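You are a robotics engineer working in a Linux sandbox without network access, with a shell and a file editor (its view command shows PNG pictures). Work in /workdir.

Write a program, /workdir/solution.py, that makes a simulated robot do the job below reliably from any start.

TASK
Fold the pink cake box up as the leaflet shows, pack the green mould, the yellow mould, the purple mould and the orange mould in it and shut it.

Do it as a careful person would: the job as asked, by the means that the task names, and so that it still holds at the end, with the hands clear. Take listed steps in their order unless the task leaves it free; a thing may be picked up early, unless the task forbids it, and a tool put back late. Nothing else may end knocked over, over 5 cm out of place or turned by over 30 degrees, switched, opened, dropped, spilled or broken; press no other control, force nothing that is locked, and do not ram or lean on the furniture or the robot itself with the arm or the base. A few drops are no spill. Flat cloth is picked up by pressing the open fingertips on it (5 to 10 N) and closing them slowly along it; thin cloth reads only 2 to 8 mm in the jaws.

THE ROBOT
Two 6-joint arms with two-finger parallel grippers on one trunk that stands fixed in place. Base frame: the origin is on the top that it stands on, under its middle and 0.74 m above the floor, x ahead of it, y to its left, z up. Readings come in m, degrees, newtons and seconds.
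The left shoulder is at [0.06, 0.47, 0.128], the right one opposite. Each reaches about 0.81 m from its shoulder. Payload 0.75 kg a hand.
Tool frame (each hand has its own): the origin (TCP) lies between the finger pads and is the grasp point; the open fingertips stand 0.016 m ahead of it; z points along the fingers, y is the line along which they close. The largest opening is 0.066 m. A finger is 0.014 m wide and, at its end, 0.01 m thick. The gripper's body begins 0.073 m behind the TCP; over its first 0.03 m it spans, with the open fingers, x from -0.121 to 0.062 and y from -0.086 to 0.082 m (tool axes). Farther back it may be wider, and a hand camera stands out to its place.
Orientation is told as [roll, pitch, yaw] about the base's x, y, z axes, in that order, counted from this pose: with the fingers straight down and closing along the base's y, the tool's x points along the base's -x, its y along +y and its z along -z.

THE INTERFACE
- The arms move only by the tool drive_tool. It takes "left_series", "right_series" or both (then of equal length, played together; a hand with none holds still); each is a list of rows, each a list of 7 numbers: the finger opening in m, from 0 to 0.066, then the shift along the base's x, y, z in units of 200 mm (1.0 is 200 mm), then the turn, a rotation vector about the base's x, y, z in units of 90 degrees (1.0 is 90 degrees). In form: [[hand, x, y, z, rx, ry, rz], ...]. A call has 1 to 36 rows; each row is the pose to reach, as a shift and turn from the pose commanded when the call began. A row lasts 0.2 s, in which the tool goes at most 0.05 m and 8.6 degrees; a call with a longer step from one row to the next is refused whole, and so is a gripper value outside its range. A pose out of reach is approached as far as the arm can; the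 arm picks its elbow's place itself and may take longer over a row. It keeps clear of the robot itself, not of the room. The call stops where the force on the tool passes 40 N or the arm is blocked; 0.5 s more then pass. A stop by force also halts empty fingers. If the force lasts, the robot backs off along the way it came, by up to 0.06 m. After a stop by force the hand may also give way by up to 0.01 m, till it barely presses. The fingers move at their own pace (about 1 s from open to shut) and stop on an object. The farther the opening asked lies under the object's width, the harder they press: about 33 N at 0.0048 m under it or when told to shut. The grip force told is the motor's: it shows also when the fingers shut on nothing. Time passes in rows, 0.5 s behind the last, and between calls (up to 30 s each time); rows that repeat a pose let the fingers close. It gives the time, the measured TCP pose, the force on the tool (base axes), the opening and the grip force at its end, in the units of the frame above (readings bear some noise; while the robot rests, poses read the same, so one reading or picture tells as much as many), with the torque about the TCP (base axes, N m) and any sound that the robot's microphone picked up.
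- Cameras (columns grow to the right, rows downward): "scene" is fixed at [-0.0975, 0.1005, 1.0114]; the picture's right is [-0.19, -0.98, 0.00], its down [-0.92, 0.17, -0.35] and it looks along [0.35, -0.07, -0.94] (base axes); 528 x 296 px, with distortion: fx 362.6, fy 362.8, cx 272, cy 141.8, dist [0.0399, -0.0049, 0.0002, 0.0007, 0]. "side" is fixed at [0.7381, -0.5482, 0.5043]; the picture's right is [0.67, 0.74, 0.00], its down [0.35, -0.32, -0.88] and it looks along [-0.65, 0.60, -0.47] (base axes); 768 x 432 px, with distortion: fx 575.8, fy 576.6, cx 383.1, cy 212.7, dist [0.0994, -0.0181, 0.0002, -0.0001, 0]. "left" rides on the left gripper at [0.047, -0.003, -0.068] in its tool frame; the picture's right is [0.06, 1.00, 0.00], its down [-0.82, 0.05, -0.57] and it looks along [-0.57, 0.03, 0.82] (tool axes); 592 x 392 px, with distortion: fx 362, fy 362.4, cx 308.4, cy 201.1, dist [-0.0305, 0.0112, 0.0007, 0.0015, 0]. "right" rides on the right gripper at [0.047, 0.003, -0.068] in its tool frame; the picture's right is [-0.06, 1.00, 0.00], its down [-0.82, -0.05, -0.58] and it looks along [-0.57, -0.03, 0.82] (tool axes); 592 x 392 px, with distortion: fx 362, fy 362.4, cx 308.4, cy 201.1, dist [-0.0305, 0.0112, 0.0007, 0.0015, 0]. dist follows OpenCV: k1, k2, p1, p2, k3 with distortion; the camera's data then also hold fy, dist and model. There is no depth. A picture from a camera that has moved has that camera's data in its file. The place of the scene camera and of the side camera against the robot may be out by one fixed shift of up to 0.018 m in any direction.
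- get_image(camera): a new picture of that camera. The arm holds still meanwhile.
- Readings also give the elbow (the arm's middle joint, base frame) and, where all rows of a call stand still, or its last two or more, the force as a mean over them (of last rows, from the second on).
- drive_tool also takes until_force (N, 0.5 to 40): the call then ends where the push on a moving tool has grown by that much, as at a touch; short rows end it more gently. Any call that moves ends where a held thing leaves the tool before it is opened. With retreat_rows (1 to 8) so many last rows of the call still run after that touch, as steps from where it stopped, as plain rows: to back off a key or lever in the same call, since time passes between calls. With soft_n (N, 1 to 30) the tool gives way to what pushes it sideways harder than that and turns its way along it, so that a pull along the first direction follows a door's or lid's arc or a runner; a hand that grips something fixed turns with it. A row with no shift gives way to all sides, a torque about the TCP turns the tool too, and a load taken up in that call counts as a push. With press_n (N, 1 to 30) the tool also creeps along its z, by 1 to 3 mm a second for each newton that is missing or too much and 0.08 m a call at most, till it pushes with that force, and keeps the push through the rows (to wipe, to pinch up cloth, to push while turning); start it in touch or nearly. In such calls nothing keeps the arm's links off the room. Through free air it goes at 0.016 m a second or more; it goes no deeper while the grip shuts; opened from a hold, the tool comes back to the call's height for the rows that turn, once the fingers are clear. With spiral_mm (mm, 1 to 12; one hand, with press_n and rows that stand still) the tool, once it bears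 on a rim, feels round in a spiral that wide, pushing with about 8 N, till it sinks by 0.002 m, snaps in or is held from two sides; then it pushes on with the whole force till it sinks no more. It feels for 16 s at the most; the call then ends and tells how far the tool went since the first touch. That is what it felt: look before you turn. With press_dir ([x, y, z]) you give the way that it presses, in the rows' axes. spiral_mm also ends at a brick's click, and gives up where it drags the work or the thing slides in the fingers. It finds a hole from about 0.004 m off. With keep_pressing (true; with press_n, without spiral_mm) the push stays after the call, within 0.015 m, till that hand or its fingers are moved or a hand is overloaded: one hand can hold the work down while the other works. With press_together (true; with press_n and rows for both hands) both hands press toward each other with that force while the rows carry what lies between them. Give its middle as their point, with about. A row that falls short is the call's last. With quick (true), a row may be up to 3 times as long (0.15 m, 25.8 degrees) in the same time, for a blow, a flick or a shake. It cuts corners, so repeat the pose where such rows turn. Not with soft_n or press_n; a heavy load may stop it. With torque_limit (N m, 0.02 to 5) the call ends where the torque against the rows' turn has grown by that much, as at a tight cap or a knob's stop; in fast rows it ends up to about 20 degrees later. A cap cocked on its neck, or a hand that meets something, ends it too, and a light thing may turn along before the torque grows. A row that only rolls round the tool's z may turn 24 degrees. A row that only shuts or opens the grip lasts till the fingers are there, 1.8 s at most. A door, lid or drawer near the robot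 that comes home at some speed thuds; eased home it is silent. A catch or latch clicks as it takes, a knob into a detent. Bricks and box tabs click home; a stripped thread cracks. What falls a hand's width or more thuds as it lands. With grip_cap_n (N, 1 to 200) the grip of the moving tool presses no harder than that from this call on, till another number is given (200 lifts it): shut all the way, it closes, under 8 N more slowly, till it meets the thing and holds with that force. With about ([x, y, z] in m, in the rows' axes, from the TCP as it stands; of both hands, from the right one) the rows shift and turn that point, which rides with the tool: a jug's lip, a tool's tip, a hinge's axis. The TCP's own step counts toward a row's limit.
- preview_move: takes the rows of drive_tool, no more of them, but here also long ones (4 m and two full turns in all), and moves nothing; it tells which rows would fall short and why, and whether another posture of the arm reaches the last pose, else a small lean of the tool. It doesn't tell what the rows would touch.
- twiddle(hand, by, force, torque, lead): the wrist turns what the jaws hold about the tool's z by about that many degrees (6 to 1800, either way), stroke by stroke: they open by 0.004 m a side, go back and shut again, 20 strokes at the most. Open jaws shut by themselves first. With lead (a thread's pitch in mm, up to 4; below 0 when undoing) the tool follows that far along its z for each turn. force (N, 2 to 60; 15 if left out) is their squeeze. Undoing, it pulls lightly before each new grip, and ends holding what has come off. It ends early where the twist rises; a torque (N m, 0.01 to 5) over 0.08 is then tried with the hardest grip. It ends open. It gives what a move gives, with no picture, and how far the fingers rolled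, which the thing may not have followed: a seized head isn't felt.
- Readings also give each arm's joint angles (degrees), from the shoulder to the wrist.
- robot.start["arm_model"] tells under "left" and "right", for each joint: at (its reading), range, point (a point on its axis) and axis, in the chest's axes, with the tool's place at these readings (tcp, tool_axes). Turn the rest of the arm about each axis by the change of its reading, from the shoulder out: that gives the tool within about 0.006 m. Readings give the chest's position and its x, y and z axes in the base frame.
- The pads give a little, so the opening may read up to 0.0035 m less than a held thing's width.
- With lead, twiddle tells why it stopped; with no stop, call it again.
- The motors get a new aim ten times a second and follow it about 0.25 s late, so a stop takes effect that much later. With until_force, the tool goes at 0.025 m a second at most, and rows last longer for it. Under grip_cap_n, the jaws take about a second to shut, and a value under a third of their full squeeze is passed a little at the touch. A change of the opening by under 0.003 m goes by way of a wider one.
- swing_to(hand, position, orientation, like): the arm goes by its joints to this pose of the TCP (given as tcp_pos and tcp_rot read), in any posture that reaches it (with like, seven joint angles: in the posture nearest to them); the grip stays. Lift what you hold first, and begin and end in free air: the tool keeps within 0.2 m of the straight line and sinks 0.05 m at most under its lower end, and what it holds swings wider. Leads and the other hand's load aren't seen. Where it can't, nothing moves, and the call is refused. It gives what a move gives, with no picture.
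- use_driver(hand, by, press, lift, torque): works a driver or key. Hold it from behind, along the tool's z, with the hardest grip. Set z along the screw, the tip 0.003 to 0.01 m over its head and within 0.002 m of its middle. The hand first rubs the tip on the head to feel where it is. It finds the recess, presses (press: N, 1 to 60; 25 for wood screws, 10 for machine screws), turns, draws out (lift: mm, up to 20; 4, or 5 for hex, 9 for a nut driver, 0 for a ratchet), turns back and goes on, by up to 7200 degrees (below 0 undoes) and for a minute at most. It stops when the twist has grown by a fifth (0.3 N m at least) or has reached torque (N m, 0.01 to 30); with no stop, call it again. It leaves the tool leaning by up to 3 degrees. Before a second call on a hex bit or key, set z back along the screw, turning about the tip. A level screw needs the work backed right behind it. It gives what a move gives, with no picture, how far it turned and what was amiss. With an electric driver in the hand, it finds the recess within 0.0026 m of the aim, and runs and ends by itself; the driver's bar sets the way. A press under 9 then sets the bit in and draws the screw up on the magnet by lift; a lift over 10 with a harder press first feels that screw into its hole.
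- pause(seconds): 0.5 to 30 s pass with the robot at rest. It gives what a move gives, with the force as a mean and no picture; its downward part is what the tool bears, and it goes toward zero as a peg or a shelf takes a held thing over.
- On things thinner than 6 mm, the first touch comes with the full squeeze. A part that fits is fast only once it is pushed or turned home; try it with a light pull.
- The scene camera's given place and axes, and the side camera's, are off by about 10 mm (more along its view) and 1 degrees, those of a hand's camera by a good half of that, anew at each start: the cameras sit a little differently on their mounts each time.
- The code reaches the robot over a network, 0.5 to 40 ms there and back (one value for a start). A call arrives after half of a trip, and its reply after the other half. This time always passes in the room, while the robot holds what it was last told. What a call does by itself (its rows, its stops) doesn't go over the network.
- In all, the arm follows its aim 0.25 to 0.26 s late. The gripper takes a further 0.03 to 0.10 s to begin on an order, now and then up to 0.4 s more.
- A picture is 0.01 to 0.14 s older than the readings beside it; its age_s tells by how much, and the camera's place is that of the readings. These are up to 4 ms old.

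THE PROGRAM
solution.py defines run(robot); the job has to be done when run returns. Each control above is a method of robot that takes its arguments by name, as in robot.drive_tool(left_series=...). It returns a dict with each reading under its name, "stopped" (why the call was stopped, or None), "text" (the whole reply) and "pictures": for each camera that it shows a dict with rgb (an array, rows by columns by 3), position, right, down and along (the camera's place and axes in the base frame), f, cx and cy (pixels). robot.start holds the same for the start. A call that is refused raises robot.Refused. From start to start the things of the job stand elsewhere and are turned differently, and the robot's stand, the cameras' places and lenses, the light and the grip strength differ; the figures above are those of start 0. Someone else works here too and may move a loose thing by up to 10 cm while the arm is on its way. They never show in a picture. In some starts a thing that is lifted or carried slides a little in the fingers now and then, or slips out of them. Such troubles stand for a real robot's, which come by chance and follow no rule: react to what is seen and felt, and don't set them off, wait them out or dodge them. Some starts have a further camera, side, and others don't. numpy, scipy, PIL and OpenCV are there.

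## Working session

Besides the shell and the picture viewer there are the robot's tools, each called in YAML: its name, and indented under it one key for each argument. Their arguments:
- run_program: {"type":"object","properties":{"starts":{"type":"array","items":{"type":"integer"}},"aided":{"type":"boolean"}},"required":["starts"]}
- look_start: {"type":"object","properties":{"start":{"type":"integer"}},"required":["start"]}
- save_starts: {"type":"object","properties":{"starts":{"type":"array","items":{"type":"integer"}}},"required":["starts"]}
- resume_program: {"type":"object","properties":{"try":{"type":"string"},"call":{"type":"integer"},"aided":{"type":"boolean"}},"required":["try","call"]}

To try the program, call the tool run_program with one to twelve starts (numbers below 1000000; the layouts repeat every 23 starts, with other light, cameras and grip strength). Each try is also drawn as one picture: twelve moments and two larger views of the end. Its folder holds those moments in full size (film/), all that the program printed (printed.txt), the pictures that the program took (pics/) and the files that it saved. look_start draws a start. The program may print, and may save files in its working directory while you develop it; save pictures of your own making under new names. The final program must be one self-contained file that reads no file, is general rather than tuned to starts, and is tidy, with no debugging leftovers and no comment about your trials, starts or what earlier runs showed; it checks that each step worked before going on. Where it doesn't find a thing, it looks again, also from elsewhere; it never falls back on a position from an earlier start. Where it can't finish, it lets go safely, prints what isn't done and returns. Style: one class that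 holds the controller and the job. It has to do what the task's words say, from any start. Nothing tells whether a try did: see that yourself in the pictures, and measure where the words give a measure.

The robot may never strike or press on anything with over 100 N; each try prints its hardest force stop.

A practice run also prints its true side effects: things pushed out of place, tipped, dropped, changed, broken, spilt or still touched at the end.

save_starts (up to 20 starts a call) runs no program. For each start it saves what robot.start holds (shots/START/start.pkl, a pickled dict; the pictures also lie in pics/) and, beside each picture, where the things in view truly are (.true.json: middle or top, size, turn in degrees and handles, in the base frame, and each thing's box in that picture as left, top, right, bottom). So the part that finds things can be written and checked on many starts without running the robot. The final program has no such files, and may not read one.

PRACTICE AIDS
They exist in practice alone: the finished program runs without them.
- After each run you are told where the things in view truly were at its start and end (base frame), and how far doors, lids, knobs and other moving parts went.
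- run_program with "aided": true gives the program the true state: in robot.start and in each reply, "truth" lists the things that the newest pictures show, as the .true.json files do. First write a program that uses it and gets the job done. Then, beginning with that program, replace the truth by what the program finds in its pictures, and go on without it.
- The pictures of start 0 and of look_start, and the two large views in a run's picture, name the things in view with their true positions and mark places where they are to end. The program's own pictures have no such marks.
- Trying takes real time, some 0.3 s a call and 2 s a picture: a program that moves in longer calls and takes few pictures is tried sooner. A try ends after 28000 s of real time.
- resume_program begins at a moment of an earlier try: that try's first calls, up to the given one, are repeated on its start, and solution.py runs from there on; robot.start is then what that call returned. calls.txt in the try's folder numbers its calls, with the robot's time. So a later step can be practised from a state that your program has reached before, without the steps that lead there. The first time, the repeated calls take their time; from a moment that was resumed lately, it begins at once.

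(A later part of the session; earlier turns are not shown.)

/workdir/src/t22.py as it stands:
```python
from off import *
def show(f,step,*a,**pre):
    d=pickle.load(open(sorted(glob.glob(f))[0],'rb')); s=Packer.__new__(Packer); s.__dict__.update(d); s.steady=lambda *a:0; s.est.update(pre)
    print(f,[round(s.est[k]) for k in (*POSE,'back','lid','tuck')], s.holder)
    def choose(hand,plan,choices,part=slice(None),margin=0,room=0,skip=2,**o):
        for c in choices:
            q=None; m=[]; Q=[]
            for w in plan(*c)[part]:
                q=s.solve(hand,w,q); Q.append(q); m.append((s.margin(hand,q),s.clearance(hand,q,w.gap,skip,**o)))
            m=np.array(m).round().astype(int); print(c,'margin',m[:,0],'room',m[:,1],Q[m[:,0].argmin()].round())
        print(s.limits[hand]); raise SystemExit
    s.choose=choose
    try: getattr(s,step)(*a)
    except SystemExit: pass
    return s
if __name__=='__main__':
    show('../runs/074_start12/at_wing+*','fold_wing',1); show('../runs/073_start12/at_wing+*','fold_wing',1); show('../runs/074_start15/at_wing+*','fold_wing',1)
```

```bash
cd /workdir/src; cat a_head.py; cat t26.py; cat t25.py; cat off.py
```

```text
"""Fold a cake box from its flat blank, pack four moulds in it and shut it.

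Lengths are in mm, angles in degrees and forces in N. The box frame has its origin under the middle
of the base, x toward the front wall and z up; '+' and '-' name the sides toward +y and -y.
"""
import re
from collections import Counter, defaultdict, namedtuple
from functools import partial
from itertools import product
from types import SimpleNamespace

import cv2
import numpy as np
from scipy.ndimage import map_coordinates
from scipy.spatial.transform import Rotation

X, Y, Z = np.eye(3)
LEFT, RIGHT = 'left', 'right'
SIDE = {LEFT: 1, RIGHT: -1}
HAND = {1: LEFT, -1: RIGHT}
OTHER = {LEFT: RIGHT, RIGHT: LEFT}
SIGN = {1: '+', -1: '-'}
DOWN = np.diag([-1., 1., -1.])
TIP = 16                    # from the TCP to the fingertips
OPEN = 66
JOINTS = [0, 1, 3, 4, 5, 6]
STIFFNESS = np.radians([110, 265, 227, 40, 40, 15])         # N m per degree
FRICTION = np.array([.28, .35, .35, .2, .22, .3])           # degrees by which a joint trails
# The moulds' colours: hue, its tolerance and the least saturation.
COLOURS = {'green': (133, 24, .3), 'yellow': (50, 13, .5), 'purple': (272, 24, .3), 'orange': (22, 13, .5)}
POSE = ('x', 'y', 'yaw')

# A way point of the fingertips: place, tool axes, opening and the force to exert.
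Way = namedtuple('Way', 'tip axes gap push', defaults=(0, np.zeros(3)))
Panel = namedtuple('Panel', 'parent hinge out outline')
# A step of the job: its aim, the panels that it turns, how to tell that it is done, and how to do it.
Step = namedtuple('Step', 'aim panels done do')


def sin(a):
    return np.sin(np.radians(a))


def cos(a):
    return np.cos(np.radians(a))


def norm(v):
    return np.linalg.norm(v, axis=-1)


def unit(v):
    return v / (norm(v)[..., None] + 1e-12)


def spin(vector):
    return cv2.Rodrigues(np.radians(vector, dtype=float))[0]


def turn(axis, angle):
    return spin(np.multiply(axis, angle))


def between(a, b):
    """The rotation vector that takes the axes a to the axes b."""
    return np.degrees(Rotation.from_matrix(b @ a.T).as_rotvec())


def frame(z, y):
    z = unit(np.asarray(z, float))
    y = unit(y - z * np.dot(y, z))
    return np.c_[np.cross(y, z), y, z]


def tilt(azimuth, lean, roll=0):
    """Tool axes with the fingers down and the hand leaning toward an azimuth."""
    return turn(Z, azimuth + 180) @ turn(Y, -lean) @ DOWN @ turn(Z, roll)


def span(start, end, step):
    return np.linspace(start, end, 2 + int(abs(end - start) / step))[1:]


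def line(a, b, count):
    return np.linspace(np.asarray(a, float), b, count)


def moved(way, shift):
    return Way(way.tip + shift, way.axes, way.gap)


def backed(way, distance):
    return moved(way, -distance * way.axes[:, 2])


def pressing(way, force):
    return way._replace(push=-force * Z)


def swung(way, pivot, axis, angle):
    """Way points that carry a grip round an axis."""
    turns = [turn(axis, a) for a in span(0, angle, 10)]
    return [Way(pivot + t @ (way.tip - pivot), t @ way.axes) for t in turns]


def radial(r, angle):
    """Out, up and pitch of jaws that lie along a wall at this angle, r from its crease."""
    return r * cos(angle), 1.5 + r * sin(angle), angle - 90


def rectangle(x0, x1, y0, y1):
    return [(x0, y0), (x1, y0), (x1, y1), (x0, y1)]


def blank():
    """The panels of the flat blank, parents first. All are convex and 3 mm thick."""
    tuck = [(-215, 93), (-247, 93), (-256, 90.5), (-262.5, 84), (-265, 75)]
    ear = np.array([(57.7, 105), (108.3, 105), (107, 130), (93, 154), (61.5, 154), (57.7, 150.5)])
    wing = [(-113, 97), (-113.7, 104), (-117, 112), (-123, 119.5), (-136, 130), (-157, 143),
            (-191, 143), (-209, 97)]
    inner = [(-51.5, 171.1), (51.5, 171.1), (49, 226.5), (-49, 226.5)]
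    rows = [('base', None, 0 * X, X, rectangle(-54.1, 54.1, -108.2, 108.2)),
            ('front', 'base', 54.1 * X, X, rectangle(54.1, 110.5, -105, 105)),
            ('back', 'base', -54.1 * X, -X, rectangle(-110.5, -54.1, -105, 105)),
            ('lid', 'back', -110.5 * X, -X, rectangle(-215, -110.5, -97, 97)),
            ('tuck', 'lid', -215 * X, -X, tuck + [(x, -y) for x, y in tuck[::-1]])]
    for k, s in SIGN.items():
        rows += [(name + s, parent, k * y * Y, k * Y, np.multiply(outline, (1, k)))
                 for name, parent, y, outline in (
                     ('front ear', 'front', 105, ear),
                     ('back ear', 'back', 105, ear * (-1, 1)),
                     ('wing', 'lid', 97, wing),
                     ('outer', 'base', 108.2, rectangle(-55.6, 55.6, 108.2, 164.3)),
                     ('top', 'outer' + s, 164.3, rectangle(-51.5, 51.5, 164.3, 171.1)),
                     ('inner', 'top' + s, 171.1, inner))]
    return {name: Panel(parent, hinge + 1.5 * Z, out, np.c_[outline, np.zeros(len(outline))])
            for name, parent, hinge, out, outline in rows}


def slab(name):
    """A panel's bounding planes (normals, offsets, which are pink) and points along its edges."""
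    corners = PANELS[name].outline
    creases = [p for n, p in PANELS.items() if p.parent and name in (n, p.parent)]
    planes, marks = [(Z, 3, True), (-Z, 0, True)], []
    for a, b in zip(corners, np.roll(corners, -1, 0)):
        out = unit(np.cross(b - a, Z))
        out *= np.sign(out @ (a - corners.mean(0)))
        folds = any(abs(((a + b) / 2 - p.hinge) @ p.out) < .5 for p in creases)
        planes.append((out, out @ a + folds, folds))
        for u, z in product(np.arange(2.5, norm(b - a) - 2, 5), (0, 3)):
            p = a + u * unit(b - a) + folds * out + z * Z
            notch, tab = p[0] > 100 and abs(p[1]) < 12, abs(p[1]) > 220 and 16 < abs(p[0]) < 41
            if not (notch or tab):
                marks.append((p, p + unit(b - a)))
    normals, offsets, pink = map(np.array, zip(*planes))
    return SimpleNamespace(normals=normals, offsets=offsets, pink=pink,
                           marks=np.reshape(marks, (-1, 2, 3)))


def side_wall(k):
    return [name + SIGN[k] for name in ('outer', 'top', 'inner')]


def hand_blocks(gap):
    """Blocks that enclose the gripper, about its fingertips: six of the body, then the fingers."""
    blocks = [(-36, 36, -45, 45, -122, -89), (-22, 22, -86, 86, -122, -89),
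              (36, 62, -13, 13, -102, -74), (-121, -70, -23, 23, -150, -92),
              (-70, -20, -15, 15, -160, -135), (-30, 30, -33, 33, -245, -122)]
    for near, far, x, y in ((0, 14, 8, 10), (14, 28, 13, 10.5), (28, 44, 19, 15), (44, 62, 26, 21),
                            (62, 89, 30, 25)):
        blocks += [(-x, x, gap / 2, gap / 2 + y, -far, -near),
                   (-x, x, -gap / 2 - y, -gap / 2, -far, -near)]
    return np.reshape(blocks, (-1, 3, 2)).astype(float)


def hand_surface():
    """Points on the shut gripper, each with the number of its block."""
    return np.array([(*p, i) for i, block in enumerate(hand_blocks(0))
                     for p in product(*[np.linspace(a, b, 2 + int((b - a) / 18)) for a, b in block])
                     if (np.array(p)[:, None] == block).any()])


def hand_points(tip, axes, gap, skip=0):
    """Points on the gripper, without the first `skip` blocks of each finger."""
    block = SURFACE[:, 3]
    points = SURFACE[:, :3] + np.outer((block >= 6) * (.5 - block % 2), gap * Y)
    return tip + points[(block < 6) | (block >= 6 + 2 * skip)] @ axes.T


def to_hand(points, tip, axes, gap):
    local, blocks = ((points - tip) @ axes)[:, None], hand_blocks(gap)
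    beyond = np.maximum(blocks[..., 0] - local, local - blocks[..., 1])
    return (norm(np.maximum(beyond, 0)) + np.minimum(beyond.max(2), 0)).min()


def to_segment(points, a, b):
    share = np.clip((points - a) @ (b - a) / ((b - a) @ (b - a)), 0, 1)
    return norm(points - a - np.outer(share, b - a)).min()


def to_disc(points, foot, radius, height):
    beyond = np.c_[norm(points[:, :2] - foot[:2]) - radius, points[:, 2] - height]
    return norm(beyond.clip(0)).min()


def to_panel(points, name, axes, origin):
    beyond = (points - origin) @ (axes @ SLABS[name].normals.T) - SLABS[name].offsets
    return np.hypot(beyond[:, :2].max(1).clip(0), beyond[:, 2:].max(1).clip(0)).min()


def meets_pink(eye, rays, placed):
    """For each ray from the eye, whether the first card that it meets is a pink face."""
    depth, pink = np.full(len(rays), np.inf), np.zeros(len(rays), bool)
    for name, (axes, origin) in placed.items():
        normals = SLABS[name].normals @ axes.T
        slope = rays @ normals.T + 1e-12
        reach = (SLABS[name].offsets - normals @ (eye - origin)) / slope
        entries = np.where(slope < 0, reach, 0)
        entry = entries.max(1)
        hit = (entry < np.where(slope > 0, reach, np.inf).min(1)) & (entry < depth) & (entry > 0)
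        depth[hit], pink[hit] = entry[hit], SLABS[name].pink[entries[hit].argmax(1)]
    return pink


PANELS = blank()
FOLDS = list(PANELS)[1:]
SLABS = {name: slab(name) for name in PANELS}
MARKS = np.concatenate([s.marks for s in SLABS.values()])
OWNERS = np.concatenate([np.full(len(s.marks), i) for i, s in enumerate(SLABS.values())])
SURFACE = hand_surface()
SHUT_FINGERS = np.array([(x * np.interp(d, [10, 28, 44, 62], [7, 13, 19, 26]),
                          y * np.interp(d, [26, 44, 62], [10, 15, 21]), -d)
                         for d, x, y in product(range(0, 63, 2), (-1, 0, 1), (-1, 0, 1)) if x or y])
POLE = np.array([[0, 0, 0], [0, 0, 50], [-30, 0, 500]], float)


from off import *
def rows(f,k):
    d=pickle.load(open(sorted(glob.glob(f))[-1],'rb')); s=Packer.__new__(Packer); s.__dict__.update(d); s.steady=lambda *a:0
    def choose(hand,plan,choices,**o):
        ways=Packer.choose(s,hand,plan,choices,**o)
        s.joints[hand]=s.solve(hand,ways[1]); s.gap[hand]=0; s.push[hand]=0*Z
        for i,(q,g,p) in enumerate(s.track(hand,ways[2:-3],60)):
            tip,ax=s.tool(hand,q); b=s.in_box(tip); print(i+1,'x %.0f r %.0f z %.0f'%(b[0],k*b[1]-108.2,b[2]),ax[:,2].round(2),q.round(), round(s.clearance(hand,q,0,0,side_wall(k))))
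        raise SystemExit
    s.choose=choose
    try: s.raise_side(k)
    except SystemExit: pass
rows('../runs/075_start14/at_side_flap+*',1)
from t22 import *
for r in ('074_start15','073_start12','074_start9'):
    show(f'../runs/{r}/at_lid_shut*','shut') if 0 else None
    d=pickle.load(open(sorted(glob.glob(f'../runs/{r}/at_lid_shut*'))[0],'rb')); s=Packer.__new__(Packer); s.__dict__.update(d); s.stand=lambda *a:0; s.joints[RIGHT]=s.solve(RIGHT,Way(np.array([330,-400,200.]),DOWN))
    def choose(hand,plan,choices,**o):
        for c in choices:
            q=None; m=[]
            for w in plan(*c):
                q=s.solve(hand,w,q); m.append((s.margin(hand,q),s.clearance(hand,q,w.gap,2,**o),w.gap))
            m=np.array(m).round().astype(int); print(c,'margin',m[:,0],'room',m[:,1],'gap',m[:,2])
        raise SystemExit
    s.choose=choose
    try: s.shut()
    except SystemExit: pass
import sys,pickle,time,glob; sys.path.insert(0,'../dev')
from sol import *
np.set_printoptions(precision=1,suppress=True,linewidth=200)
def load(f,cls=Packer):
    d=pickle.load(open(f,'rb')); s=cls.__new__(cls); s.__dict__.update(d['state']); V=[]
    for c,p,r in d['pics']: s.reading=r; V.append(s.develop(c,p))
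    return s,V,d
def draw(s,v,k=1):
    im=cv2.resize(v.rgb.clip(0,255).astype(np.uint8)[...,::-1],None,fx=k,fy=k,interpolation=cv2.INTER_CUBIC); m=cv2.resize(v.hidden.astype(np.uint8),None,fx=k,fy=k)>0; im[m]=im[m]*.6
    for n,(R,t) in s.placed().items(): cv2.polylines(im,[((s.project(v,t+(PANELS[n].outline+1.5*Z)@R.T)*k+(k-1)/2)*16).astype(np.int32)],True,(255,255,0),1,cv2.LINE_AA,4) if DRAWMODEL else 0
    ch,f,n=v.edges; r=s.misfit(v)
    for p,e in zip(f,r): cv2.circle(im,(int(k*p[0]+k/2),int(k*p[1]+k/2)),1,(0,255,0) if abs(e)<1.5 else (0,0,255),-1)
    return im
DRAWMODEL=True
def sheet(ims,nc,f='../tmp/v.png'):
    H=max(i.shape[0] for i in ims); W=max(i.shape[1] for i in ims); ims=[np.pad(i,((0,H-i.shape[0]),(0,W-i.shape[1]),(0,0))) for i in ims]; ims+=[0*ims[0]]*(-len(ims)%nc)
    cv2.imwrite(f,np.vstack([np.hstack(ims[i:i+nc]) for i in range(0,len(ims),nc)]))
```

```bash
cd /workdir/src; cat b_arm.py; cat dbg.py
```

```text
class Packer:
    """The controller of both arms, what is known of the scene, and the job."""

    def __init__(self, robot):
        self.robot = robot
        self.reading = start = robot.start
        model = start['arm_model']
        self.shoulder = {h: 1000 * np.add(model[h]['point'][1], start['chest position'])
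                         for h in SIDE}
        self.limits = {h: np.array(model[h]['range'])[JOINTS].T for h in SIDE}
        # Estimates: the box's pose, its panels' angles and the errors of arms and cameras.
        self.est = defaultdict(float, x=np.nan)
        self.edge = np.inf
        self.moulds = {}
        self.board = []
        self.seen = {}
        self.disturbed = {}
        self.holder = self.grip = None
        self.load = {h: np.zeros((0, 3)) for h in SIDE}
        self.clicks = 0
        self.pictures = 0
        self.latched = set()
        self.gap = {h: self.opening(h) for h in SIDE}
        self.push = {h: np.zeros(3) for h in SIDE}
        self.trend = {h: np.zeros(6) for h in SIDE}
        self.joints = {h: self.read_joints(h) for h in SIDE}
        self.command = {}
        self.anchored = set()
        self.trail = {h: [] for h in SIDE}
        self.active = LEFT
        self.mount = {}
        for h in SIDE:
            tip, axes = self.tool(h, self.joints[h])
            view = self.develop(h, start['pictures'][h])
            self.mount[h] = (view.place - tip) @ axes, axes.T @ view.axes

    # ---- Arms

    def footing(self, hand, true):
        """An arm's axes and shoulder: as they truly stand, or as its readings take them to."""
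        error = self.vector(hand + ' foot') * true
        return spin(error[:3]), self.shoulder[hand] + error[3:]

    def chain(self, hand, q, true=True):
        """Fingertips and tool axes, with a point and the direction of each joint's axis."""
        k, (foot, shoulder) = SIDE[hand], self.footing(hand, true)
        upper = foot @ turn(Z, -k * q[0]) @ turn(Y, q[1])
        fore = upper @ turn(Y, q[2])
        twisted = fore @ turn(Z, -k * q[3])
        axes = twisted @ turn(Y, q[4]) @ turn(Z, -k * q[5])
        elbow = shoulder + upper @ (60, 0, 300)
        wrist = elbow + 300 * fore[:, 2]
        return (wrist + (200 + TIP) * axes[:, 2], axes,
                np.array([shoulder, shoulder, elbow, wrist, wrist, wrist]),
                np.array([-k * foot[:, 2], upper[:, 1], upper[:, 1], -k * fore[:, 2], twisted[:, 1],
                          -k * axes[:, 2]]))

    def tool(self, hand, q, true=True):
        return self.chain(hand, q, true)[:2]

    def solve(self, hand, way, near=None, true=True):
        """Joint angles for a way point, elbow up, with the wrist in the posture nearest to `near`."""
        k, upper, crank = SIDE[hand], np.hypot(300, 60), np.arctan2(60, 300)
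        foot, shoulder = self.footing(hand, true)
        x, y, z = (way.tip - (200 + TIP) * way.axes[:, 2] - shoulder) @ foot
        far = np.clip(norm([x, y, z]), 10, upper + 299.99)
        swing = np.arctan2(y, x)
        lift = np.arctan2(np.hypot(x, y), z) - np.arccos((60 ** 2 + far ** 2) / (2 * upper * far))
        bend = np.arccos((far ** 2 - upper ** 2 - 300 ** 2) / (600 * upper))
        m = (foot @ turn(Z, np.degrees(swing)) @ turn(Y, np.degrees(lift + bend))).T @ way.axes
        twist, roll = np.arctan2(m[1, 2], m[0, 2]), np.arctan2(m[2, 1], -m[2, 0])
        pitch = np.arccos(np.clip(m[2, 2], -1, 1))
        both = np.degrees([[-k * swing, lift - crank, bend + crank, flip - k * twist, j * pitch,
                            flip - k * roll] for j, flip in ((1, 0), (-1, np.pi))])
        if near is None:
            return (both[0] + 180) % 360 - 180
        both = (both - near + 180) % 360 - 180
        return near + both[np.abs(both).sum(1).argmin()]

    def margin(self, hand, q):
        """How far the joints are from their limits and from singular postures."""
        q = q - self.vector(hand + ' joints')
        low, high = self.limits[hand]
        return min((q - low).min(), (high - q).min(), abs(q[4]) - 6, .7 * (q[2] - 23))

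    def within(self, hand, q, spare=2):
        """The nearest joint angles that the arm can take, with the elbow still bent."""
        low, high = self.limits[hand] + self.vector(hand + ' joints')
        return np.clip(q, np.maximum(low + spare, [-180, -180, 25, -180, -180, -180]), high - spare)

    def weight(self, hand, q):
        """The torque of the arm's own weight on shoulder and elbow, in N m."""
        tip, axes, (_, shoulder, elbow, wrist, _, _), lines = self.chain(hand, q)
        masses = np.array([.79, .32, .41, .115, .6])
        places = np.array([shoulder + .74 * (elbow - shoulder), elbow + .53 * (wrist - elbow),
                           elbow + .83 * (wrist - elbow), wrist + 47 * axes[:, 2],
                           tip + axes @ (-28, 0, -111)])
        ahead = np.cross(lines[1], Z) * 9.81e-3
        return np.array([0, masses @ (places - shoulder) @ ahead,
                         masses[1:] @ (places[1:] - elbow) @ ahead, 0, 0, 0])

    def vector(self, owner):
        return np.array([self.est[owner, i] for i in range(6)])

    def read_joints(self, hand):
        axes = Rotation.from_euler('xyz', self.reading[hand + '_tcp_rot'], degrees=True).as_matrix() @ DOWN
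        tip = np.multiply(self.reading[hand + '_tcp_pos'], 1000) + TIP * axes[:, 2]
        near = np.array(self.reading[hand + '_joint angles'])[JOINTS]
        return self.solve(hand, Way(tip, axes), near, true=False)

    def true_joints(self, hand):
        return self.read_joints(hand) + self.vector(hand + ' joints')

    def opening(self, hand):
        return 1000 * self.reading[hand + '_finger_gap']

    def aim(self, hand):
        return Way(*self.tool(hand, self.joints[hand]), self.gap[hand], self.push[hand])

    def motor(self, hand, q, trend, push):
        """The joints to command so that the soft arm truly stands at q and exerts a force."""
        tip, _, points, lines = self.chain(hand, q)
        weight = self.weight(hand, q)
        return (q - self.vector(hand + ' joints') - .16 * weight
                + (FRICTION + .052 * abs(weight)) * trend
                + np.cross(lines, tip - points) @ push / 1000 / STIFFNESS)

    def tcp(self, hand, q):
        tip, axes = self.tool(hand, q, true=False)
        return tip - TIP * axes[:, 2], axes

    # ---- Motion

    def call(self, control, **arguments):
        self.reading = getattr(self.robot, control)(**arguments)
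        self.clicks += self.reading['text'].count('click')
        return self.reading['stopped']

    def wait(self, seconds):
        self.call('pause', seconds=seconds)

    def anchor(self, hand):
        """Rows are relative to the last command, so set that to a known pose."""
        q = self.motor(hand, self.joints[hand], self.trend[hand], self.push[hand])
        place, axes = self.command[hand] = self.tcp(hand, q)
        angles = Rotation.from_matrix(axes @ DOWN).as_euler('xyz', degrees=True)
        try:
            for _ in range(3):
                if not self.call('swing_to', hand=hand, position=(place / 1000).tolist(),
                                 orientation=angles.tolist(), like=np.insert(q, 2, 0).tolist()):
                    break
            self.anchored.add(hand)
        except self.robot.Refused:
            self.command[hand] = self.tcp(hand, self.read_joints(hand))
            self.anchored.discard(hand)

    def play(self, tracks, **options):
        """Drive the hands along tracks of equal length, made of joints, opening and force."""
        rows = {h: [] for h in tracks}
        for h, track in tracks.items():
            if h not in self.anchored:
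                self.anchor(h)
            self.active = h
            self.trail[h] += [(self.joints[h], self.gap[h], self.push[h]), *track]
            last, trend = self.joints[h], self.trend[h]
            for q, gap, push in track:
                last, trend = q, np.clip(trend + (q - last) / .1, -1, 1)
                rows[h].append((self.tcp(h, self.motor(h, q, trend, push)), gap, q, trend, push))
        done, total = 0, len(track)
        while done < total:
            series = {h + '_series': [[float(np.clip(gap, 0, OPEN)) / 1000,
                                       *((place - self.command[h][0]) / 200).tolist(),
                                       *(between(self.command[h][1], axes) / 90).tolist()]
                                      for (place, axes), gap, *_ in rows[h][done:done + 36]]
                      for h in rows}
            stop = self.call('drive_tool', **series, **options)
            row = re.search(r'row (\d+)', stop or '')
            done = min(total, done + (max(1, int(row[1])) if row else 36))
            blocked = stop and 'left the tool' not in stop
            for h in rows:
                self.command[h], self.gap[h], self.joints[h], self.trend[h], self.push[h] = rows[h][done - 1]
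                if blocked:
                    self.joints[h], self.trend[h], self.push[h] = self.true_joints(h), np.zeros(6), 0 * Z
            if stop or 'out of reach' in self.reading['text']:
                for h in sorted(SIDE, key=lambda h: h not in rows):
                    self.anchor(h)
            if blocked:
                raise RuntimeError(stop)

    def track(self, hand, ways, speed):
        last, q, track = self.aim(hand), self.joints[hand], []
        for way in ways:
            rotation = between(last.axes, way.axes)
            count = max(1, int(np.ceil(max(norm(way.tip - last.tip) / (.2 * speed), norm(rotation) / 7,
                                           abs(way.gap - last.gap) / 12, norm(way.push - last.push) / 5))))
            for u in np.arange(1, count + 1) / count:
                step = Way(last.tip + u * (way.tip - last.tip), spin(u * rotation) @ last.axes)
                q = self.within(hand, self.solve(hand, step, q))
                track.append((q, last.gap + u * (way.gap - last.gap), last.push + u * (way.push - last.push)))
            last = way
        return track

    def move(self, hand, *ways, speed=80, rest=0):
        """Go straight from way point to way point; `speed` is in mm/s and `rest` in rows."""
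        track = self.track(hand, ways, speed)
        self.play({hand: track + track[-1:] * rest})

    def move_both(self, ways, speed):
        tracks = {h: [] for h in SIDE}
        saved = dict(self.joints), dict(self.gap), dict(self.push)
        for pair in zip(ways[LEFT], ways[RIGHT]):
            parts = {h: self.track(h, [way], speed) for h, way in zip(SIDE, pair)}
            count = max(map(len, parts.values()))
            for h, (*_, end) in parts.items():
                begin = self.joints[h], self.gap[h], self.push[h]
                tracks[h] += zip(*[line(a, b, count + 1)[1:] for a, b in zip(begin, end)])
                self.joints[h], self.gap[h], self.push[h] = end
        self.joints, self.gap, self.push = saved
        self.play(tracks)

    def withdraw(self, hand, distance, gap):
        way = self.aim(hand)._replace(gap=gap)
        self.move(hand, way)
        self.move(hand, backed(way, distance), speed=150)

    def retrace(self, hand):
        """Go back the way that the hand came since it was last in free air or at rest."""
        trail, self.trail[hand] = self.trail[hand], []
        if trail:
            nearest = np.argmin([norm(q - self.joints[hand]) for q, _, _ in trail])
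            self.play({hand: [(q, gap, 0 * Z) for q, gap, _ in trail[nearest::-1]]}, quick=True)
            self.trail[hand] = []

    def lift(self, hand, height):
        way = self.aim(hand)
        self.move(hand, moved(way, 0), moved(way, height * Z), speed=60)

    # ---- Planning

    def clearance(self, hand, q, gap, skip=0, touch=(), alone=False):
        """The arm's distance from the nearest obstacle that it is not meant to touch."""
        tip, axes, joints, _ = self.chain(hand, q)
        points, whole = (np.r_[hand_points(tip, axes, gap, n), tip + self.load[hand] @ axes.T] for n in (skip, 0))
        forearm, (x, _, z) = line(joints[2], joints[3], 12), points.T
        leaflet = min(self.edge, 380) - 430
        gaps = [np.hypot((x - self.edge).clip(0), z.clip(0)).min(),
                np.maximum((x - leaflet) * sin(55) + z * cos(55), z - 260).min(),
                to_segment(points, *POLE[::2]) - 20, to_segment(points, *POLE[:2]) - 40,
                to_segment(forearm, *POLE[::2]) - 50,
                to_segment(points, joints[0] - 120 * Z, joints[0] - 50 * Z) - 99]
        if np.isfinite(self.est['x']):
            for name, place in self.placed().items():
                gaps.append(to_panel(forearm, name, *place) - 30)
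                if name not in touch:
                    gaps.append(to_panel(points, name, *place))
        gaps += [to_disc(points, spot, 60, 10) for spot in self.board]
        gaps += [to_disc(whole, foot, 22, foot[2] + 21) for colour, foot in self.moulds.items()
                 if colour not in touch]
        if not alone:
            other = OTHER[hand]
            tip, axes, joints, _ = self.chain(other, self.joints[other])
            gaps += [to_hand(points, tip, axes, self.gap[other]), to_segment(points, *joints[2:4]) - 35,
                     to_hand(forearm, tip, axes, self.gap[other]) - 35]
        return min(gaps)

    def rate(self, hand, ways, margin=12, room=12, skip=2, **options):
        """The worst share of the wanted joint margin and clearance along some way points."""
        q, worst = None, np.inf
        for way in ways:
            q = self.solve(hand, way, q)
            worst = min(worst, self.margin(hand, q) / margin,
                        self.clearance(hand, q, way.gap, skip, **options) / room)
        return worst

    def choose(self, hand, plan, choices, part=slice(None), **options):
        """The way points of the first choice that is roomy enough, or else of the best one."""
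        best = -np.inf, None
        for choice in choices:
            ways = plan(*choice)
            best = max(best, (self.rate(hand, ways[part], **options), ways), key=lambda b: b[0])
            if best[0] >= 1:
                break
        if best[0] < -1:
            raise RuntimeError(f'the {hand} arm has no room')
        return best[1]

    def routes(self, hand, start, goal):
        """Corners, in joint angles, of ever wider routes between two postures."""
        def raised(q, height):
            tip, axes = self.tool(hand, q)
            above = Way(np.r_[tip[:2], height], axes)
            return self.within(hand, self.solve(hand, above, q), 8) if height > tip[2] else q

        for z in (0, 60, 100, 150, 200, 260, 320):
            yield start, raised(start, z), raised(goal, z), goal
        for x, y, z in ((360, 300, 150), (360, 300, 280), (200, 300, 280), (300, 200, 330)):
            via = self.solve(hand, Way(np.array([x, y * SIDE[hand], z]), DOWN))
            for first, last in product((0, 100, z), repeat=2):
                yield start, raised(start, first), via, raised(goal, last), goal

    def travel(self, hand, way, rest=0):
        """Go to a way point through free air, by the first route that keeps clear of everything."""
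        start, goal = self.joints[hand], self.within(hand, self.solve(hand, way))
        ends = [(self.tool(hand, q)[0], self.clearance(hand, q, gap) - 2)
                for q, gap in ((start, self.gap[hand]), (goal, way.gap))]

        def slack(q, gap):
            tip = self.tool(hand, q)[0]
            return self.clearance(hand, q, gap) - min(20, *[room + .15 * norm(tip - p) for p, room in ends])

        best = -np.inf, []
        for corners in self.routes(hand, start, goal):
            track = []
            for leg, (a, b) in enumerate(zip(corners, corners[1:])):
                poses = [self.tool(hand, q) for q in line(a, b, 6)]
                count = int(np.ceil(max(abs(b - a).max() / 15, *[
                    max(norm(p1 - p) / 9, norm(between(r, r1)) / 3.4) for (p, r), (p1, r1) in zip(poses, poses[1:])]) - 1e-3))
                for u in np.linspace(0, 1, count + 2)[1:] if count > 0 else ():
                    opened = np.clip(leg - 1 + u, 0, 1)
                    track.append((a + (b - a) * (u + sin(90 * u) ** 2) / 2,
                                  self.gap[hand] + opened * (way.gap - self.gap[hand]), 0 * Z))
            track, worst, last = track[:-1] + [(goal, way.gap, 0 * Z)], np.inf, start
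            for q, gap, _ in track:
                worst, last = min(worst, *[slack(p, gap) for p in line(last, q, 4)[1:]]), q
                if worst <= best[0]:
                    break
            else:
                best = worst, track
            if best[0] >= 0:
                break
        self.play({hand: best[1] + best[1][-1:] * rest}, quick=True)
        self.trail[hand] = []

    def park(self, hand):
        self.travel(hand, Way(np.array([330, 400 * SIDE[hand], 200]), DOWN, OPEN))



import pickle, sys, time, traceback
np.set_printoptions(precision=1, suppress=True, linewidth=220)
NAMES = {'front': 'front wall', 'back': 'back wall', 'lid': 'lid', 'tuck': 'tuck flap'}
for k_, n_ in (('+', 'right '), ('-', 'left ')):
    NAMES.update({'front ear' + k_: n_ + 'front ear', 'back ear' + k_: n_ + 'back ear', 'outer' + k_: n_ + 'outer wall',
                  'top' + k_: n_ + 'wall top', 'inner' + k_: n_ + 'inner wall', 'wing' + k_: n_ + 'lid wing'})
SHORT = lambda n: n.replace('front ear', 'fe').replace('back ear', 'be').replace('outer', 'o').replace('inner', 'i')
import builtins
def print(*a):
    with open('log.txt', 'a') as f: builtins.print(*a, file=f)
    if str(a[0]).startswith(('Trouble', 'Cannot', 'Not done', 'The ', 'stopped')): builtins.print(str(a[0])[:110], *a[1:], end='; ')
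VERBOSE = False; SAVE = True; SIDECAM = False; SPLIT = False; TRACESHUT = False


class Spy:
    def __init__(s, rb):
        s.rb = rb; s.n = 0; s.start = rb.start; s.Refused = rb.Refused; s.tr = {}; s.when = {}; s.box = None; s.tm = []; s.t = 0; s.take(rb.start)
    def take(s, r):
        s.t = r.get('time', s.t)
        for t in r.get('truth') or ():
            if t['name'] == 'pink cake box': s.box = t
            for k, n in NAMES.items():
                if t['name'] == 'pink cake box ' + n: s.tr[k] = t['now']; s.when[k] = s.n
        if r.get('truth'): s.tm = [t for t in r['truth'] if t['name'] == 'mould'] or s.tm
        if r.get('stopped'): print(f'    STOP #{s.n}', r['stopped'][:90], [np.round(r[h + '_wrist_force']) for h in SIDE])
        for l in r.get('text', '').splitlines():
            if any(w in l for w in ('click', 'thud', 'crack', 'out of reach')): print(f'    NOTE #{s.n}', l[:200])
        return r
    def __getattr__(s, k):
        def f(**a): s.n += 1; return s.take(getattr(s.rb, k)(**a))
        return f


class Dbg(Packer):
    shown = {}; left = 99; nlog = 0; stop_at = None; raw = {}
    def state(s): return {k: v for k, v in s.__dict__.items() if k not in ('robot', 'raw', 'stop_at')} | {'reading': {k: v for k, v in s.reading.items() if k != 'pictures'}}
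    def mark(s, name): pickle.dump(s.state() | {'n': s.robot.n, 't': s.robot.t}, open(f'at_{name}.pkl', 'wb'))
    def truth(s):
        b = s.robot.box
        return dict(s.robot.tr, x=b['centre'][0] * 1e3, y=b['centre'][1] * 1e3, yaw=b['yaw'] - 90, tilt=b['tilt']) if b else {}
    def develop(s, camera, picture):
        v = super().develop(camera, picture); s.raw = dict(list(s.raw.items())[-24:]); s.raw[v.name] = (camera, picture, {k: x for k, x in s.reading.items() if k not in ('pictures', 'truth')}); return v
    def dump(s, tag, views, before):
        s.nlog += 1
        if SAVE: pickle.dump(dict(tag=tag, state=before, pics=[s.raw[v.name] for v in views], truth=s.truth(), tm=s.robot.tm), open(f'look{s.nlog:02d}.pkl', 'wb'))
    def calibrate(s, scene, views):
        before = pickle.loads(pickle.dumps(s.state())); ok = super().calibrate(scene, views); s.dump('cal', [scene] + views, before)
        print('  cal', ok, 'support', [round(100 * s.support(v)) for v in [scene] + views], 'own', np.std([s.vector(v.name) for v in views], 0).round(2).tolist())
        if VERBOSE:
            for h in SIDE: print('  ', h, s.vector(h + ' joints'), s.vector(h), s.vector(h + ' foot'))
        s.report('cal'); return ok
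    def measure(s, views, loose):
        before = pickle.loads(pickle.dumps(s.state())); q = super().measure(views, loose); s.dump('look', views, before | {'disturbed': loose}); s.report(f'look{s.nlog} {q:.2f}'); return q
    def report(s, tag):
        t = s.truth(); o = f'  {tag} t{s.robot.t:.0f} ({s.est["x"]:.0f} {s.est["y"]:.0f} {s.est["yaw"]:.0f})'
        if t: o += ' err' + str(np.array([s.est[k] - t[k] for k in POSE])) + (f' tilt{t["tilt"]}' if t['tilt'] else '')
        for k in FOLDS:
            fresh = k in t and s.robot.when[k] >= s.robot.n - 4; e = s.est[k] - t[k] if fresh else 0
            if abs(s.est[k] - s.shown.get(k, 0)) > 4 or abs(e) > 5:
                o += f' {SHORT(k)}={s.est[k]:.0f}' + (f'[{t[k]:.0f}]' if abs(e) > 2 else ''); s.shown = {**s.shown, k: s.est[k]}
        print(o)
    def locate(s, colour):
        p = super().locate(colour)
        if s.robot.tm:
            M = np.array([t['centre'] for t in s.robot.tm]) * 1e3 - 10.5 * Z; print('  mould', p, 'err', p - M[norm(M - p).argmin()])
        return p
    def choose(s, hand, plan, choices, part=slice(None), **o):
        choices = list(choices); ways = super().choose(hand, plan, choices, part, **o); r = s.rate(hand, ways[part], **o)
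        if r < (1 if VERBOSE else .5):
            q = None; m = []
            for w in ways[part]: q = s.solve(hand, w, q); m.append((s.margin(hand, q), s.clearance(hand, q, w.gap, o.get('skip', 2), o.get('touch', ()), o.get('alone', False))))
            m = np.array(m); print('    tight', plan.__qualname__.split('.')[1], hand, next(c for c in choices if all(np.allclose(a.tip, b.tip) and np.allclose(a.axes, b.axes) for a, b in zip(plan(*c), ways))), 'margin %.0f@%d room %.0f@%d' % (m[:, 0].min(), m[:, 0].argmin(), m[:, 1].min(), m[:, 1].argmin()))
        return ways
    def play(s, tracks, **o):
        for h, t in tracks.items():
            m = min(s.margin(h, r[0]) for r in t) if not o else 9
            if m < 2: print('    !! margin', h, round(m), traceback.extract_stack()[-3].name)
            if o:
                c = min(s.clearance(h, r[0], r[1]) for r in t)
                if c < 0: print('    !! travel room', h, round(c), traceback.extract_stack()[-3].name)
        super().play(tracks, **o)
        if SIDECAM and not o: s.shoot(); s.say(traceback.extract_stack()[-3].name + ':' + str(traceback.extract_stack()[-3].lineno), *tracks)
    def move(s, hand, *ways, **o):
        if s.tracing and o.get('speed') == 45:
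            out = []
            for w in ways:
                super().move(hand, w, **o); s.eye = RIGHT; s.shoot(); t = s.truth(); e = s.tool(hand, s.true_joints(hand))[0] - w.tip
                out.append(f"{t['lid']:.0f}/{t['tuck']:.0f} x{t['x']:.0f}t{t['tilt']:.0f} e{e[0]:.0f},{e[2]:.0f}")
            return print('  SHUT', ' | '.join(out))
        if not SPLIT: return super().move(hand, *ways, **o)
        for w in ways: super().move(hand, w, **o)
    def shoot(s):
        try: r = s.robot.take(s.robot.rb.get_image(camera=s.eye))
        except s.robot.Refused: s.eye = 'scene'; return s.shoot()
        s.robot.n += 1; cv2.imwrite(f's{s.robot.n}.png', r['pictures'][s.eye]['rgb'][..., ::-1])
    eye = 'side'
    def say(s, tag, *hs):
        t = s.truth(); o = f'    {tag} #{s.robot.n}'
        for h in hs: o += f' {h[0].upper()}e{s.tool(h, s.true_joints(h))[0] - s.aim(h).tip} F{np.round(s.reading[h + "_wrist_force"])} g{s.opening(h):.1f}'
        last = getattr(s, 'last', {}); s.last = t
        print(o, ' '.join(f'{SHORT(k)}={v:.0f}' for k, v in t.items() if abs(v - last.get(k, v)) > 1.5))
    def take(s, step):
        aim = step.aim
        if s.stop_at and s.stop_at in aim: raise SystemExit
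        name = aim[4:].replace(' ', '_'); print(f'{name} #{s.robot.n}')
        if SAVE: s.mark(f'{name}_{s.robot.n}')
        s.left -= 1
        if s.left < 0: raise SystemExit
        return super().take(step)
    def shut(s):
        if TRACESHUT:
            mid = s.on_box(10, 0, 70)
            s.travel(RIGHT, *s.choose(RIGHT, lambda a, d, r: [s.viewpoint(RIGHT, mid, a, 72, d, a - r)], product((-80, -65, -50), (330, 380), (180, 135, 225)), margin=15, room=50))
            s.tracing = True
        try: super().shut()
        finally: s.tracing = False
    tracing = False
    def trace(s, views, name):
        super().trace(views, name); print(f'  trace {s.est[name]:.0f}[{s.truth().get(name, 999):.0f}]')


def go(robot, stop_at=None, steps=99):
    if robot.start['time'] > 0:
        import glob
        def far(f):
            d = pickle.load(open(f, 'rb')); r = d['reading']
            return abs(d.get('t', -9) - robot.start['time']) / 2 + max(abs(np.subtract(r[h + '_joint angles'], robot.start[h + '_joint angles'])).max() for h in SIDE)
        f = min(sorted(glob.glob('/workdir/runs/*/at_*.pkl')), key=far); d = pickle.load(open(f, 'rb')); r = d['reading']; assert far(f) < 3
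        print('  resumed', f)
        s = Dbg.__new__(Dbg); s.robot = Spy(robot); s.robot.n = d.pop('n'); s.anchored = set(SIDE); s.__dict__.update(d); s.reading = robot.start if 'left_tcp_pos' in robot.start else r
    else: s = Dbg(Spy(robot))
    s.stop_at = stop_at; s.left = steps
    try: s.work()
    except SystemExit: s.mark('end'); print('stopped at', s.robot.n)
    return s
```

```bash
cd /workdir/runs; for d in 074_* 075_*; do echo "$d $(grep -h SHUT $d/log.txt | cut -c1-330)"; done; ls 075_start9 | head -30; cat 075_start9/printed.txt | tail -30
```

```text
074_start10   SHUT -1/70 x271t0 e-2,-1 | -1/80 x271t0 e-2,-1 | 13/95 x271t0 e-2,-2 | 21/101 x271t0 e-5,-1 | 32/101 x272t0 e-5,-2 | 42/120 x276t0 e3,2 | 56/112 x272t0 e2,2 | 68/104 x266t0 e2,1 | 73/101 x267t0 e2,2 | 78/99 x267t0 e2,2 | 85/94 x266t0 e-3,-2 | 91/88 x267t0 e-2,-3
074_start11   SHUT 1/70 x260t0 e-2,-1 | 1/79 x260t0 e-2,-1 | 13/96 x260t0 e-3,-2 | 22/101 x260t0 e-4,-1 | 33/99 x260t0 e-4,-1 | 44/116 x261t0 e2,0 | 58/113 x259t0 e2,-0 | 66/103 x254t0 e0,1 | 73/101 x254t0 e1,1 | 78/99 x254t0 e0,1 | 84/95 x255t0 e-4,-2 | 91/88 x256t0 e-4,-3
074_start12 
074_start13   SHUT 0/70 x264t0 e-2,-0 | 1/80 x264t0 e-2,-0 | 11/97 x264t0 e-2,-1 | 22/104 x266t0 e-3,-1 | 31/105 x268t0 e-3,-0 | 40/123 x271t0 e2,1 | 53/121 x271t0 e3,4 | 62/122 x272t0 e3,3 | 68/117 x272t0 e3,5 | 73/112 x272t0 e4,6 | 84/95 x270t0 e-3,-1 | 91/88 x270t0 e-3,-1
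074_start15   SHUT -1/68 x274t0 e-2,0 | 0/74 x274t0 e-1,-1 | 13/92 x274t0 e-2,-1 | 22/99 x274t0 e-4,-0 | 31/101 x278t0 e-3,-0 | 41/117 x280t0 e3,1 | 55/114 x278t0 e2,2 | 63/116 x279t0 e1,1 | 72/101 x275t0 e2,1 | 78/99 x275t0 e2,0 | 84/95 x275t0 e-3,-3 | 91/88 x275t0 e-3,-3
074_start18   SHUT -1/69 x272t0 e1,-1 | -1/79 x272t0 e0,-1 | 13/94 x272t0 e-1,-1 | 22/104 x272t0 e-3,-2 | 31/104 x276t0 e-3,-1 | 40/116 x277t0 e4,2 | 55/119 x278t0 e4,2 | 63/117 x278t0 e4,2 | 68/112 x277t0 e3,4 | 74/104 x278t0 e4,5 | 84/94 x273t0 e-3,-2 | 91/88 x273t0 e-3,-3
074_start19   SHUT -1/70 x264t0 e-1,-0 | -0/82 x264t0 e-2,-1 | 11/100 x265t0 e-4,-2 | 17/104 x266t0 e-5,-0 | 26/108 x270t0 e-4,1 | 35/125 x274t0 e2,3 | 49/125 x274t0 e2,4 | 60/123 x272t0 e3,3 | 68/118 x271t0 e2,3 | 72/113 x272t0 e3,6 | 84/95 x268t0 e-3,-2 | 91/88 x268t0 e-3,-3
074_start20   SHUT 0/70 x266t0 e-2,0 | 1/81 x266t0 e-2,-1 | 11/103 x266t0 e-2,-2 | 21/102 x267t0 e-5,-0 | 30/105 x269t0 e-4,1 | 39/125 x274t0 e2,2 | 54/121 x272t0 e1,2 | 62/122 x272t0 e1,3 | 69/117 x273t0 e3,4 | 73/112 x273t0 e3,7 | 84/95 x269t0 e-5,-1 | 91/88 x269t0 e-4,-2
074_start21   SHUT -1/70 x263t0 e-2,-1 | -1/79 x263t0 e-2,-1 | 12/96 x263t0 e-2,-2 | 19/102 x264t0 e-5,-1 | 25/116 x275t0 e-5,1 | 32/129 x278t0 e1,3 | 42/129 x278t0 e-1,7 | 55/130 x279t0 e2,5 | 61/127 x279t0 e3,7 | 65/123 x279t0 e4,11 | 80/97 x275t0 e-3,-0 | 91/88 x275t0 e-2,-2
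074_start22   SHUT 0/69 x269t0 e0,1 | 1/79 x268t0 e-0,-0 | 11/99 x268t0 e-2,-1 | 20/110 x272t0 e-4,-2 | 28/107 x275t0 e-3,1 | 37/126 x279t0 e3,3 | 55/126 x276t0 e2,1 | 67/111 x269t0 e3,1 | 72/101 x267t0 e1,2 | 78/99 x267t0 e1,3 | 85/94 x266t0 e-4,-2 | 91/88 x266t0 e-4,-2
074_start7   SHUT 0/69 x267t0 e-0,-0 | 0/79 x267t0 e-0,-1 | 11/97 x267t0 e-1,-1 | 21/102 x267t0 e-4,-0 | 33/100 x268t0 e-3,-1 | 40/119 x271t0 e1,2 | 56/117 x269t0 e2,1 | 64/119 x269t0 e1,1 | 70/107 x269t0 e2,3 | 76/100 x269t0 e2,4 | 83/95 x267t0 e-4,-1 | 91/88 x267t0 e-4,-2
074_start9   SHUT -1/69 x266t0 e-1,-1 | -0/79 x266t0 e-1,-2 | 13/95 x266t0 e-1,-2 | 22/100 x266t0 e-4,-1 | 33/102 x268t0 e-4,-1 | 42/116 x270t0 e2,1 | 61/104 x263t0 e3,1 | 62/96 x262t0 e2,8 | 75/73 x258t0 e3,1 | 80/70 x258t0 e2,-0 | 83/60 x257t0 e-4,-0 | 85/46 x257t0 e-4,4
  SHUT 54/60 x265t0 e-1,-1 | 63/68 x246t0 e3,2 | 68/69 x243t0 e3,-2 | 73/69 x243t0 e0,-2 | 78/69 x245t0 e1,-2 | 82/69 x245t0 e0,-1 | 84/59 x246t0 e-5,-1 | 86/44 x246t0 e-5,4
  SHUT 54/60 x254t0 e-1,-0 | 63/69 x235t0 e4,2 | 68/69 x232t0 e2,-2 | 73/69 x233t0 e0,-2 | 78/69 x235t0 e0,-2 | 82/69 x235t0 e-0,-2 | 85/64 x235t0 e-4,-2 | 86/50 x235t0 e-5,3
  SHUT 54/60 x245t0 e-1,-0 | 64/68 x226t0 e4,2 | 68/69 x223t0 e3,-2 | 72/69 x224t0 e0,-2 | 78/69 x226t0 e1,-2 | 82/69 x226t0 e0,-2 | 85/63 x227t0 e-4,-2 | 86/52 x227t0 e-4,3
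075_start0   SHUT -0/70 x265t0 e-1,-1 | 0/82 x265t0 e-1,-3 | 13/96 x265t0 e-3,-1 | 21/103 x267t0 e-4,-1 | 31/105 x269t0 e-4,-1 | 39/135 x273t0 e2,3 | 53/128 x271t0 e2,1 | 64/122 x269t0 e1,0 | 70/114 x270t0 e2,2 | 76/104 x270t0 e2,3 | 83/95 x270t0 e-4,-2 | 91/88 x270t0 e-4,-2
075_start1   SHUT -1/68 x268t0 e0,0 | -0/78 x268t0 e-1,0 | 11/98 x268t0 e-0,-1 | 21/106 x268t0 e-4,-1 | 31/103 x269t0 e-4,0 | 36/132 x274t0 e1,3 | 51/137 x275t0 e3,2 | 61/130 x274t0 e2,3 | 69/118 x273t0 e3,3 | 73/113 x273t0 e2,6 | 82/96 x272t0 e-3,-0 | 91/88 x272t0 e-3,-2
075_start12   SHUT -0/70 x194t0 e-1,0 | -0/80 x194t0 e-2,-0 | 11/95 x194t0 e-4,1 | 21/106 x197t0 e-3,-1 | 28/104 x198t0 e-3,1 | 36/138 x205t0 e3,4 | 49/137 x205t0 e3,3 | 61/130 x203t0 e2,2 | 67/125 x202t0 e1,5 | 72/117 x203t0 e2,7 | 84/95 x201t0 e-3,-2 | 91/88 x201t0 e-3,-1
075_start14 
075_start2   SHUT -1/70 x267t0 e-0,1 | -0/82 x267t0 e-0,-1 | 11/102 x269t0 e-0,-3 | 19/105 x269t0 e-4,-1 | 26/107 x274t0 e-3,0 | 33/141 x283t0 e3,3 | 30/134 x293t0 e-3,2 | 31/137 x311t0 e-1,-1 | 20/129 x321t0 e-2,-1 | 13/131 x329t1 e-0,4 | 8/89 x331t0 e-2,7 | 8/90 x331t0 e-3,14
  SHUT 15/67 x269t0 e-1,-0 | 16/81 x269t0 e-0,-3 | 16/98 x268t0 e1,-3 | 25/103 x268t0 e-2,-3 | 31/110 x274t0 e-3,-3 | 35/135 x281t0 e3,2 | 48/141 x282t0 e2,3 | 62/140 x281t0 e2,0 | 67/133 x282t0 e1,3 | 66/123 x282t0 e1,10 | 82/96 x281t0 e-4,-1 | 91/88 x281t0 e-4,-1
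075_start3   SHUT -1/68 x263t0 e-3,-2 | 0/78 x263t0 e-3,-2 | 9/100 x263t0 e-3,-2 | 19/109 x265t0 e-6,-2 | 29/107 x267t0 e-4,0 | 33/135 x272t0 e1,2 | 48/139 x272t0 e1,3 | 61/136 x272t0 e1,1 | 68/130 x272t0 e1,3 | 72/116 x269t0 e-0,5 | 84/95 x268t0 e-4,-3 | 91/88 x268t0 e-4,-3
075_start32   SHUT -0/69 x270t0 e-1,-1 | 1/78 x270t0 e0,-1 | 13/95 x270t0 e-1,-1 | 21/102 x270t0 e-4,-1 | 30/106 x275t0 e-3,-1 | 35/133 x281t0 e4,3 | 50/138 x279t0 e3,3 | 64/130 x277t0 e3,-1 | 68/123 x277t0 e1,4 | 73/114 x276t0 e2,5 | 83/95 x275t0 e-4,-2 | 91/88 x275t0 e-4,-2
075_start35   SHUT -1/69 x193t0 e-1,-1 | -1/79 x193t0 e-1,-1 | 13/91 x193t0 e-2,1 | 21/102 x194t0 e-4,-1 | 31/102 x195t0 e-5,0 | 38/138 x203t0 e2,2 | 49/133 x202t0 e2,2 | 63/134 x202t0 e1,1 | 68/125 x203t0 e2,3 | 72/117 x203t0 e2,6 | 82/96 x201t0 e-3,-0 | 91/88 x201t0 e-3,-2
075_start5   SHUT -0/70 x273t0 e-0,-1 | 1/79 x273t0 e0,-2 | 12/95 x273t0 e-2,-1 | 21/101 x274t0 e-4,-0 | 24/113 x285t0 e-3,1 | 29/140 x291t0 e2,4 | 42/140 x291t0 e2,5 | 58/138 x289t0 e2,2 | 64/132 x288t0 e1,4 | 62/126 x288t0 e1,14 | 83/96 x285t0 e-3,-2 | 91/88 x285t0 e-3,-2
075_start6   SHUT -0/70 x244t0 e-1,0 | -0/83 x244t0 e-1,-2 | 10/98 x244t0 e-2,-1 | 20/104 x245t0 e-4,-1 | 28/108 x251t0 e-3,-1 | 34/139 x257t0 e1,2 | 46/138 x257t0 e3,3 | 60/138 x257t0 e2,2 | 68/131 x255t0 e2,3 | 70/119 x255t0 e2,7 | 83/96 x253t0 e-3,-1 | 91/88 x253t0 e-3,-2
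075_start8   SHUT 1/71 x244t0 e-1,-0 | 1/79 x244t0 e-1,-1 | 12/96 x245t0 e-2,-1 | 21/101 x245t0 e-3,-0 | 32/105 x248t0 e-3,-1 | 37/147 x258t0 e1,2 | 49/140 x257t0 e2,2 | 62/136 x255t0 e1,0 | 67/127 x255t0 e1,3 | 68/120 x255t0 e-0,9 | 82/96 x254t0 e-4,-1 | 91/88 x254t0 e-4,-2
075_start9   SHUT -0/68 x266t0 e-1,-0 | 0/77 x265t0 e-0,-1 | 13/93 x265t0 e-1,-1 | 22/99 x265t0 e-3,-0 | 33/99 x266t0 e-3,0 | 46/116 x263t0 e5,1 | 59/115 x260t0 e3,1 | 70/103 x257t0 e4,0 | 74/101 x257t0 e1,2 | 79/98 x258t0 e0,1 | 85/94 x259t0 e-4,-3 | 91/88 x259t0 e-4,-3
at_back_ear+_folded_133.pkl
at_back_ear-_folded_111.pkl
at_back_wall_folded_80.pkl
at_blank_found_0.pkl
at_front_ear+_folded_152.pkl
at_front_ear-_folded_126.pkl
at_front_wall_folded_44.pkl
at_green_mould_packed_253.pkl
at_lid_shut_391.pkl
at_orange_mould_packed_315.pkl
at_orange_mould_packed_329.pkl
at_purple_mould_packed_298.pkl
at_side_flap+_raised_159.pkl
at_side_flap-_raised_169.pkl
at_side_wall+_locked_219.pkl
at_side_wall-_locked_191.pkl
at_tuck_flap_folded_346.pkl
at_wing+_folded_363.pkl
at_wing-_folded_371.pkl
at_yellow_mould_packed_281.pkl
calls.txt
film
film.png
log.txt
look01.pkl
look02.pkl
look03.pkl
look04.pkl
look05.pkl
look06.pkl
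Trouble with getting the orange mould packed: the orange mould is no longer where it was; The box is packed and shut.; 
```

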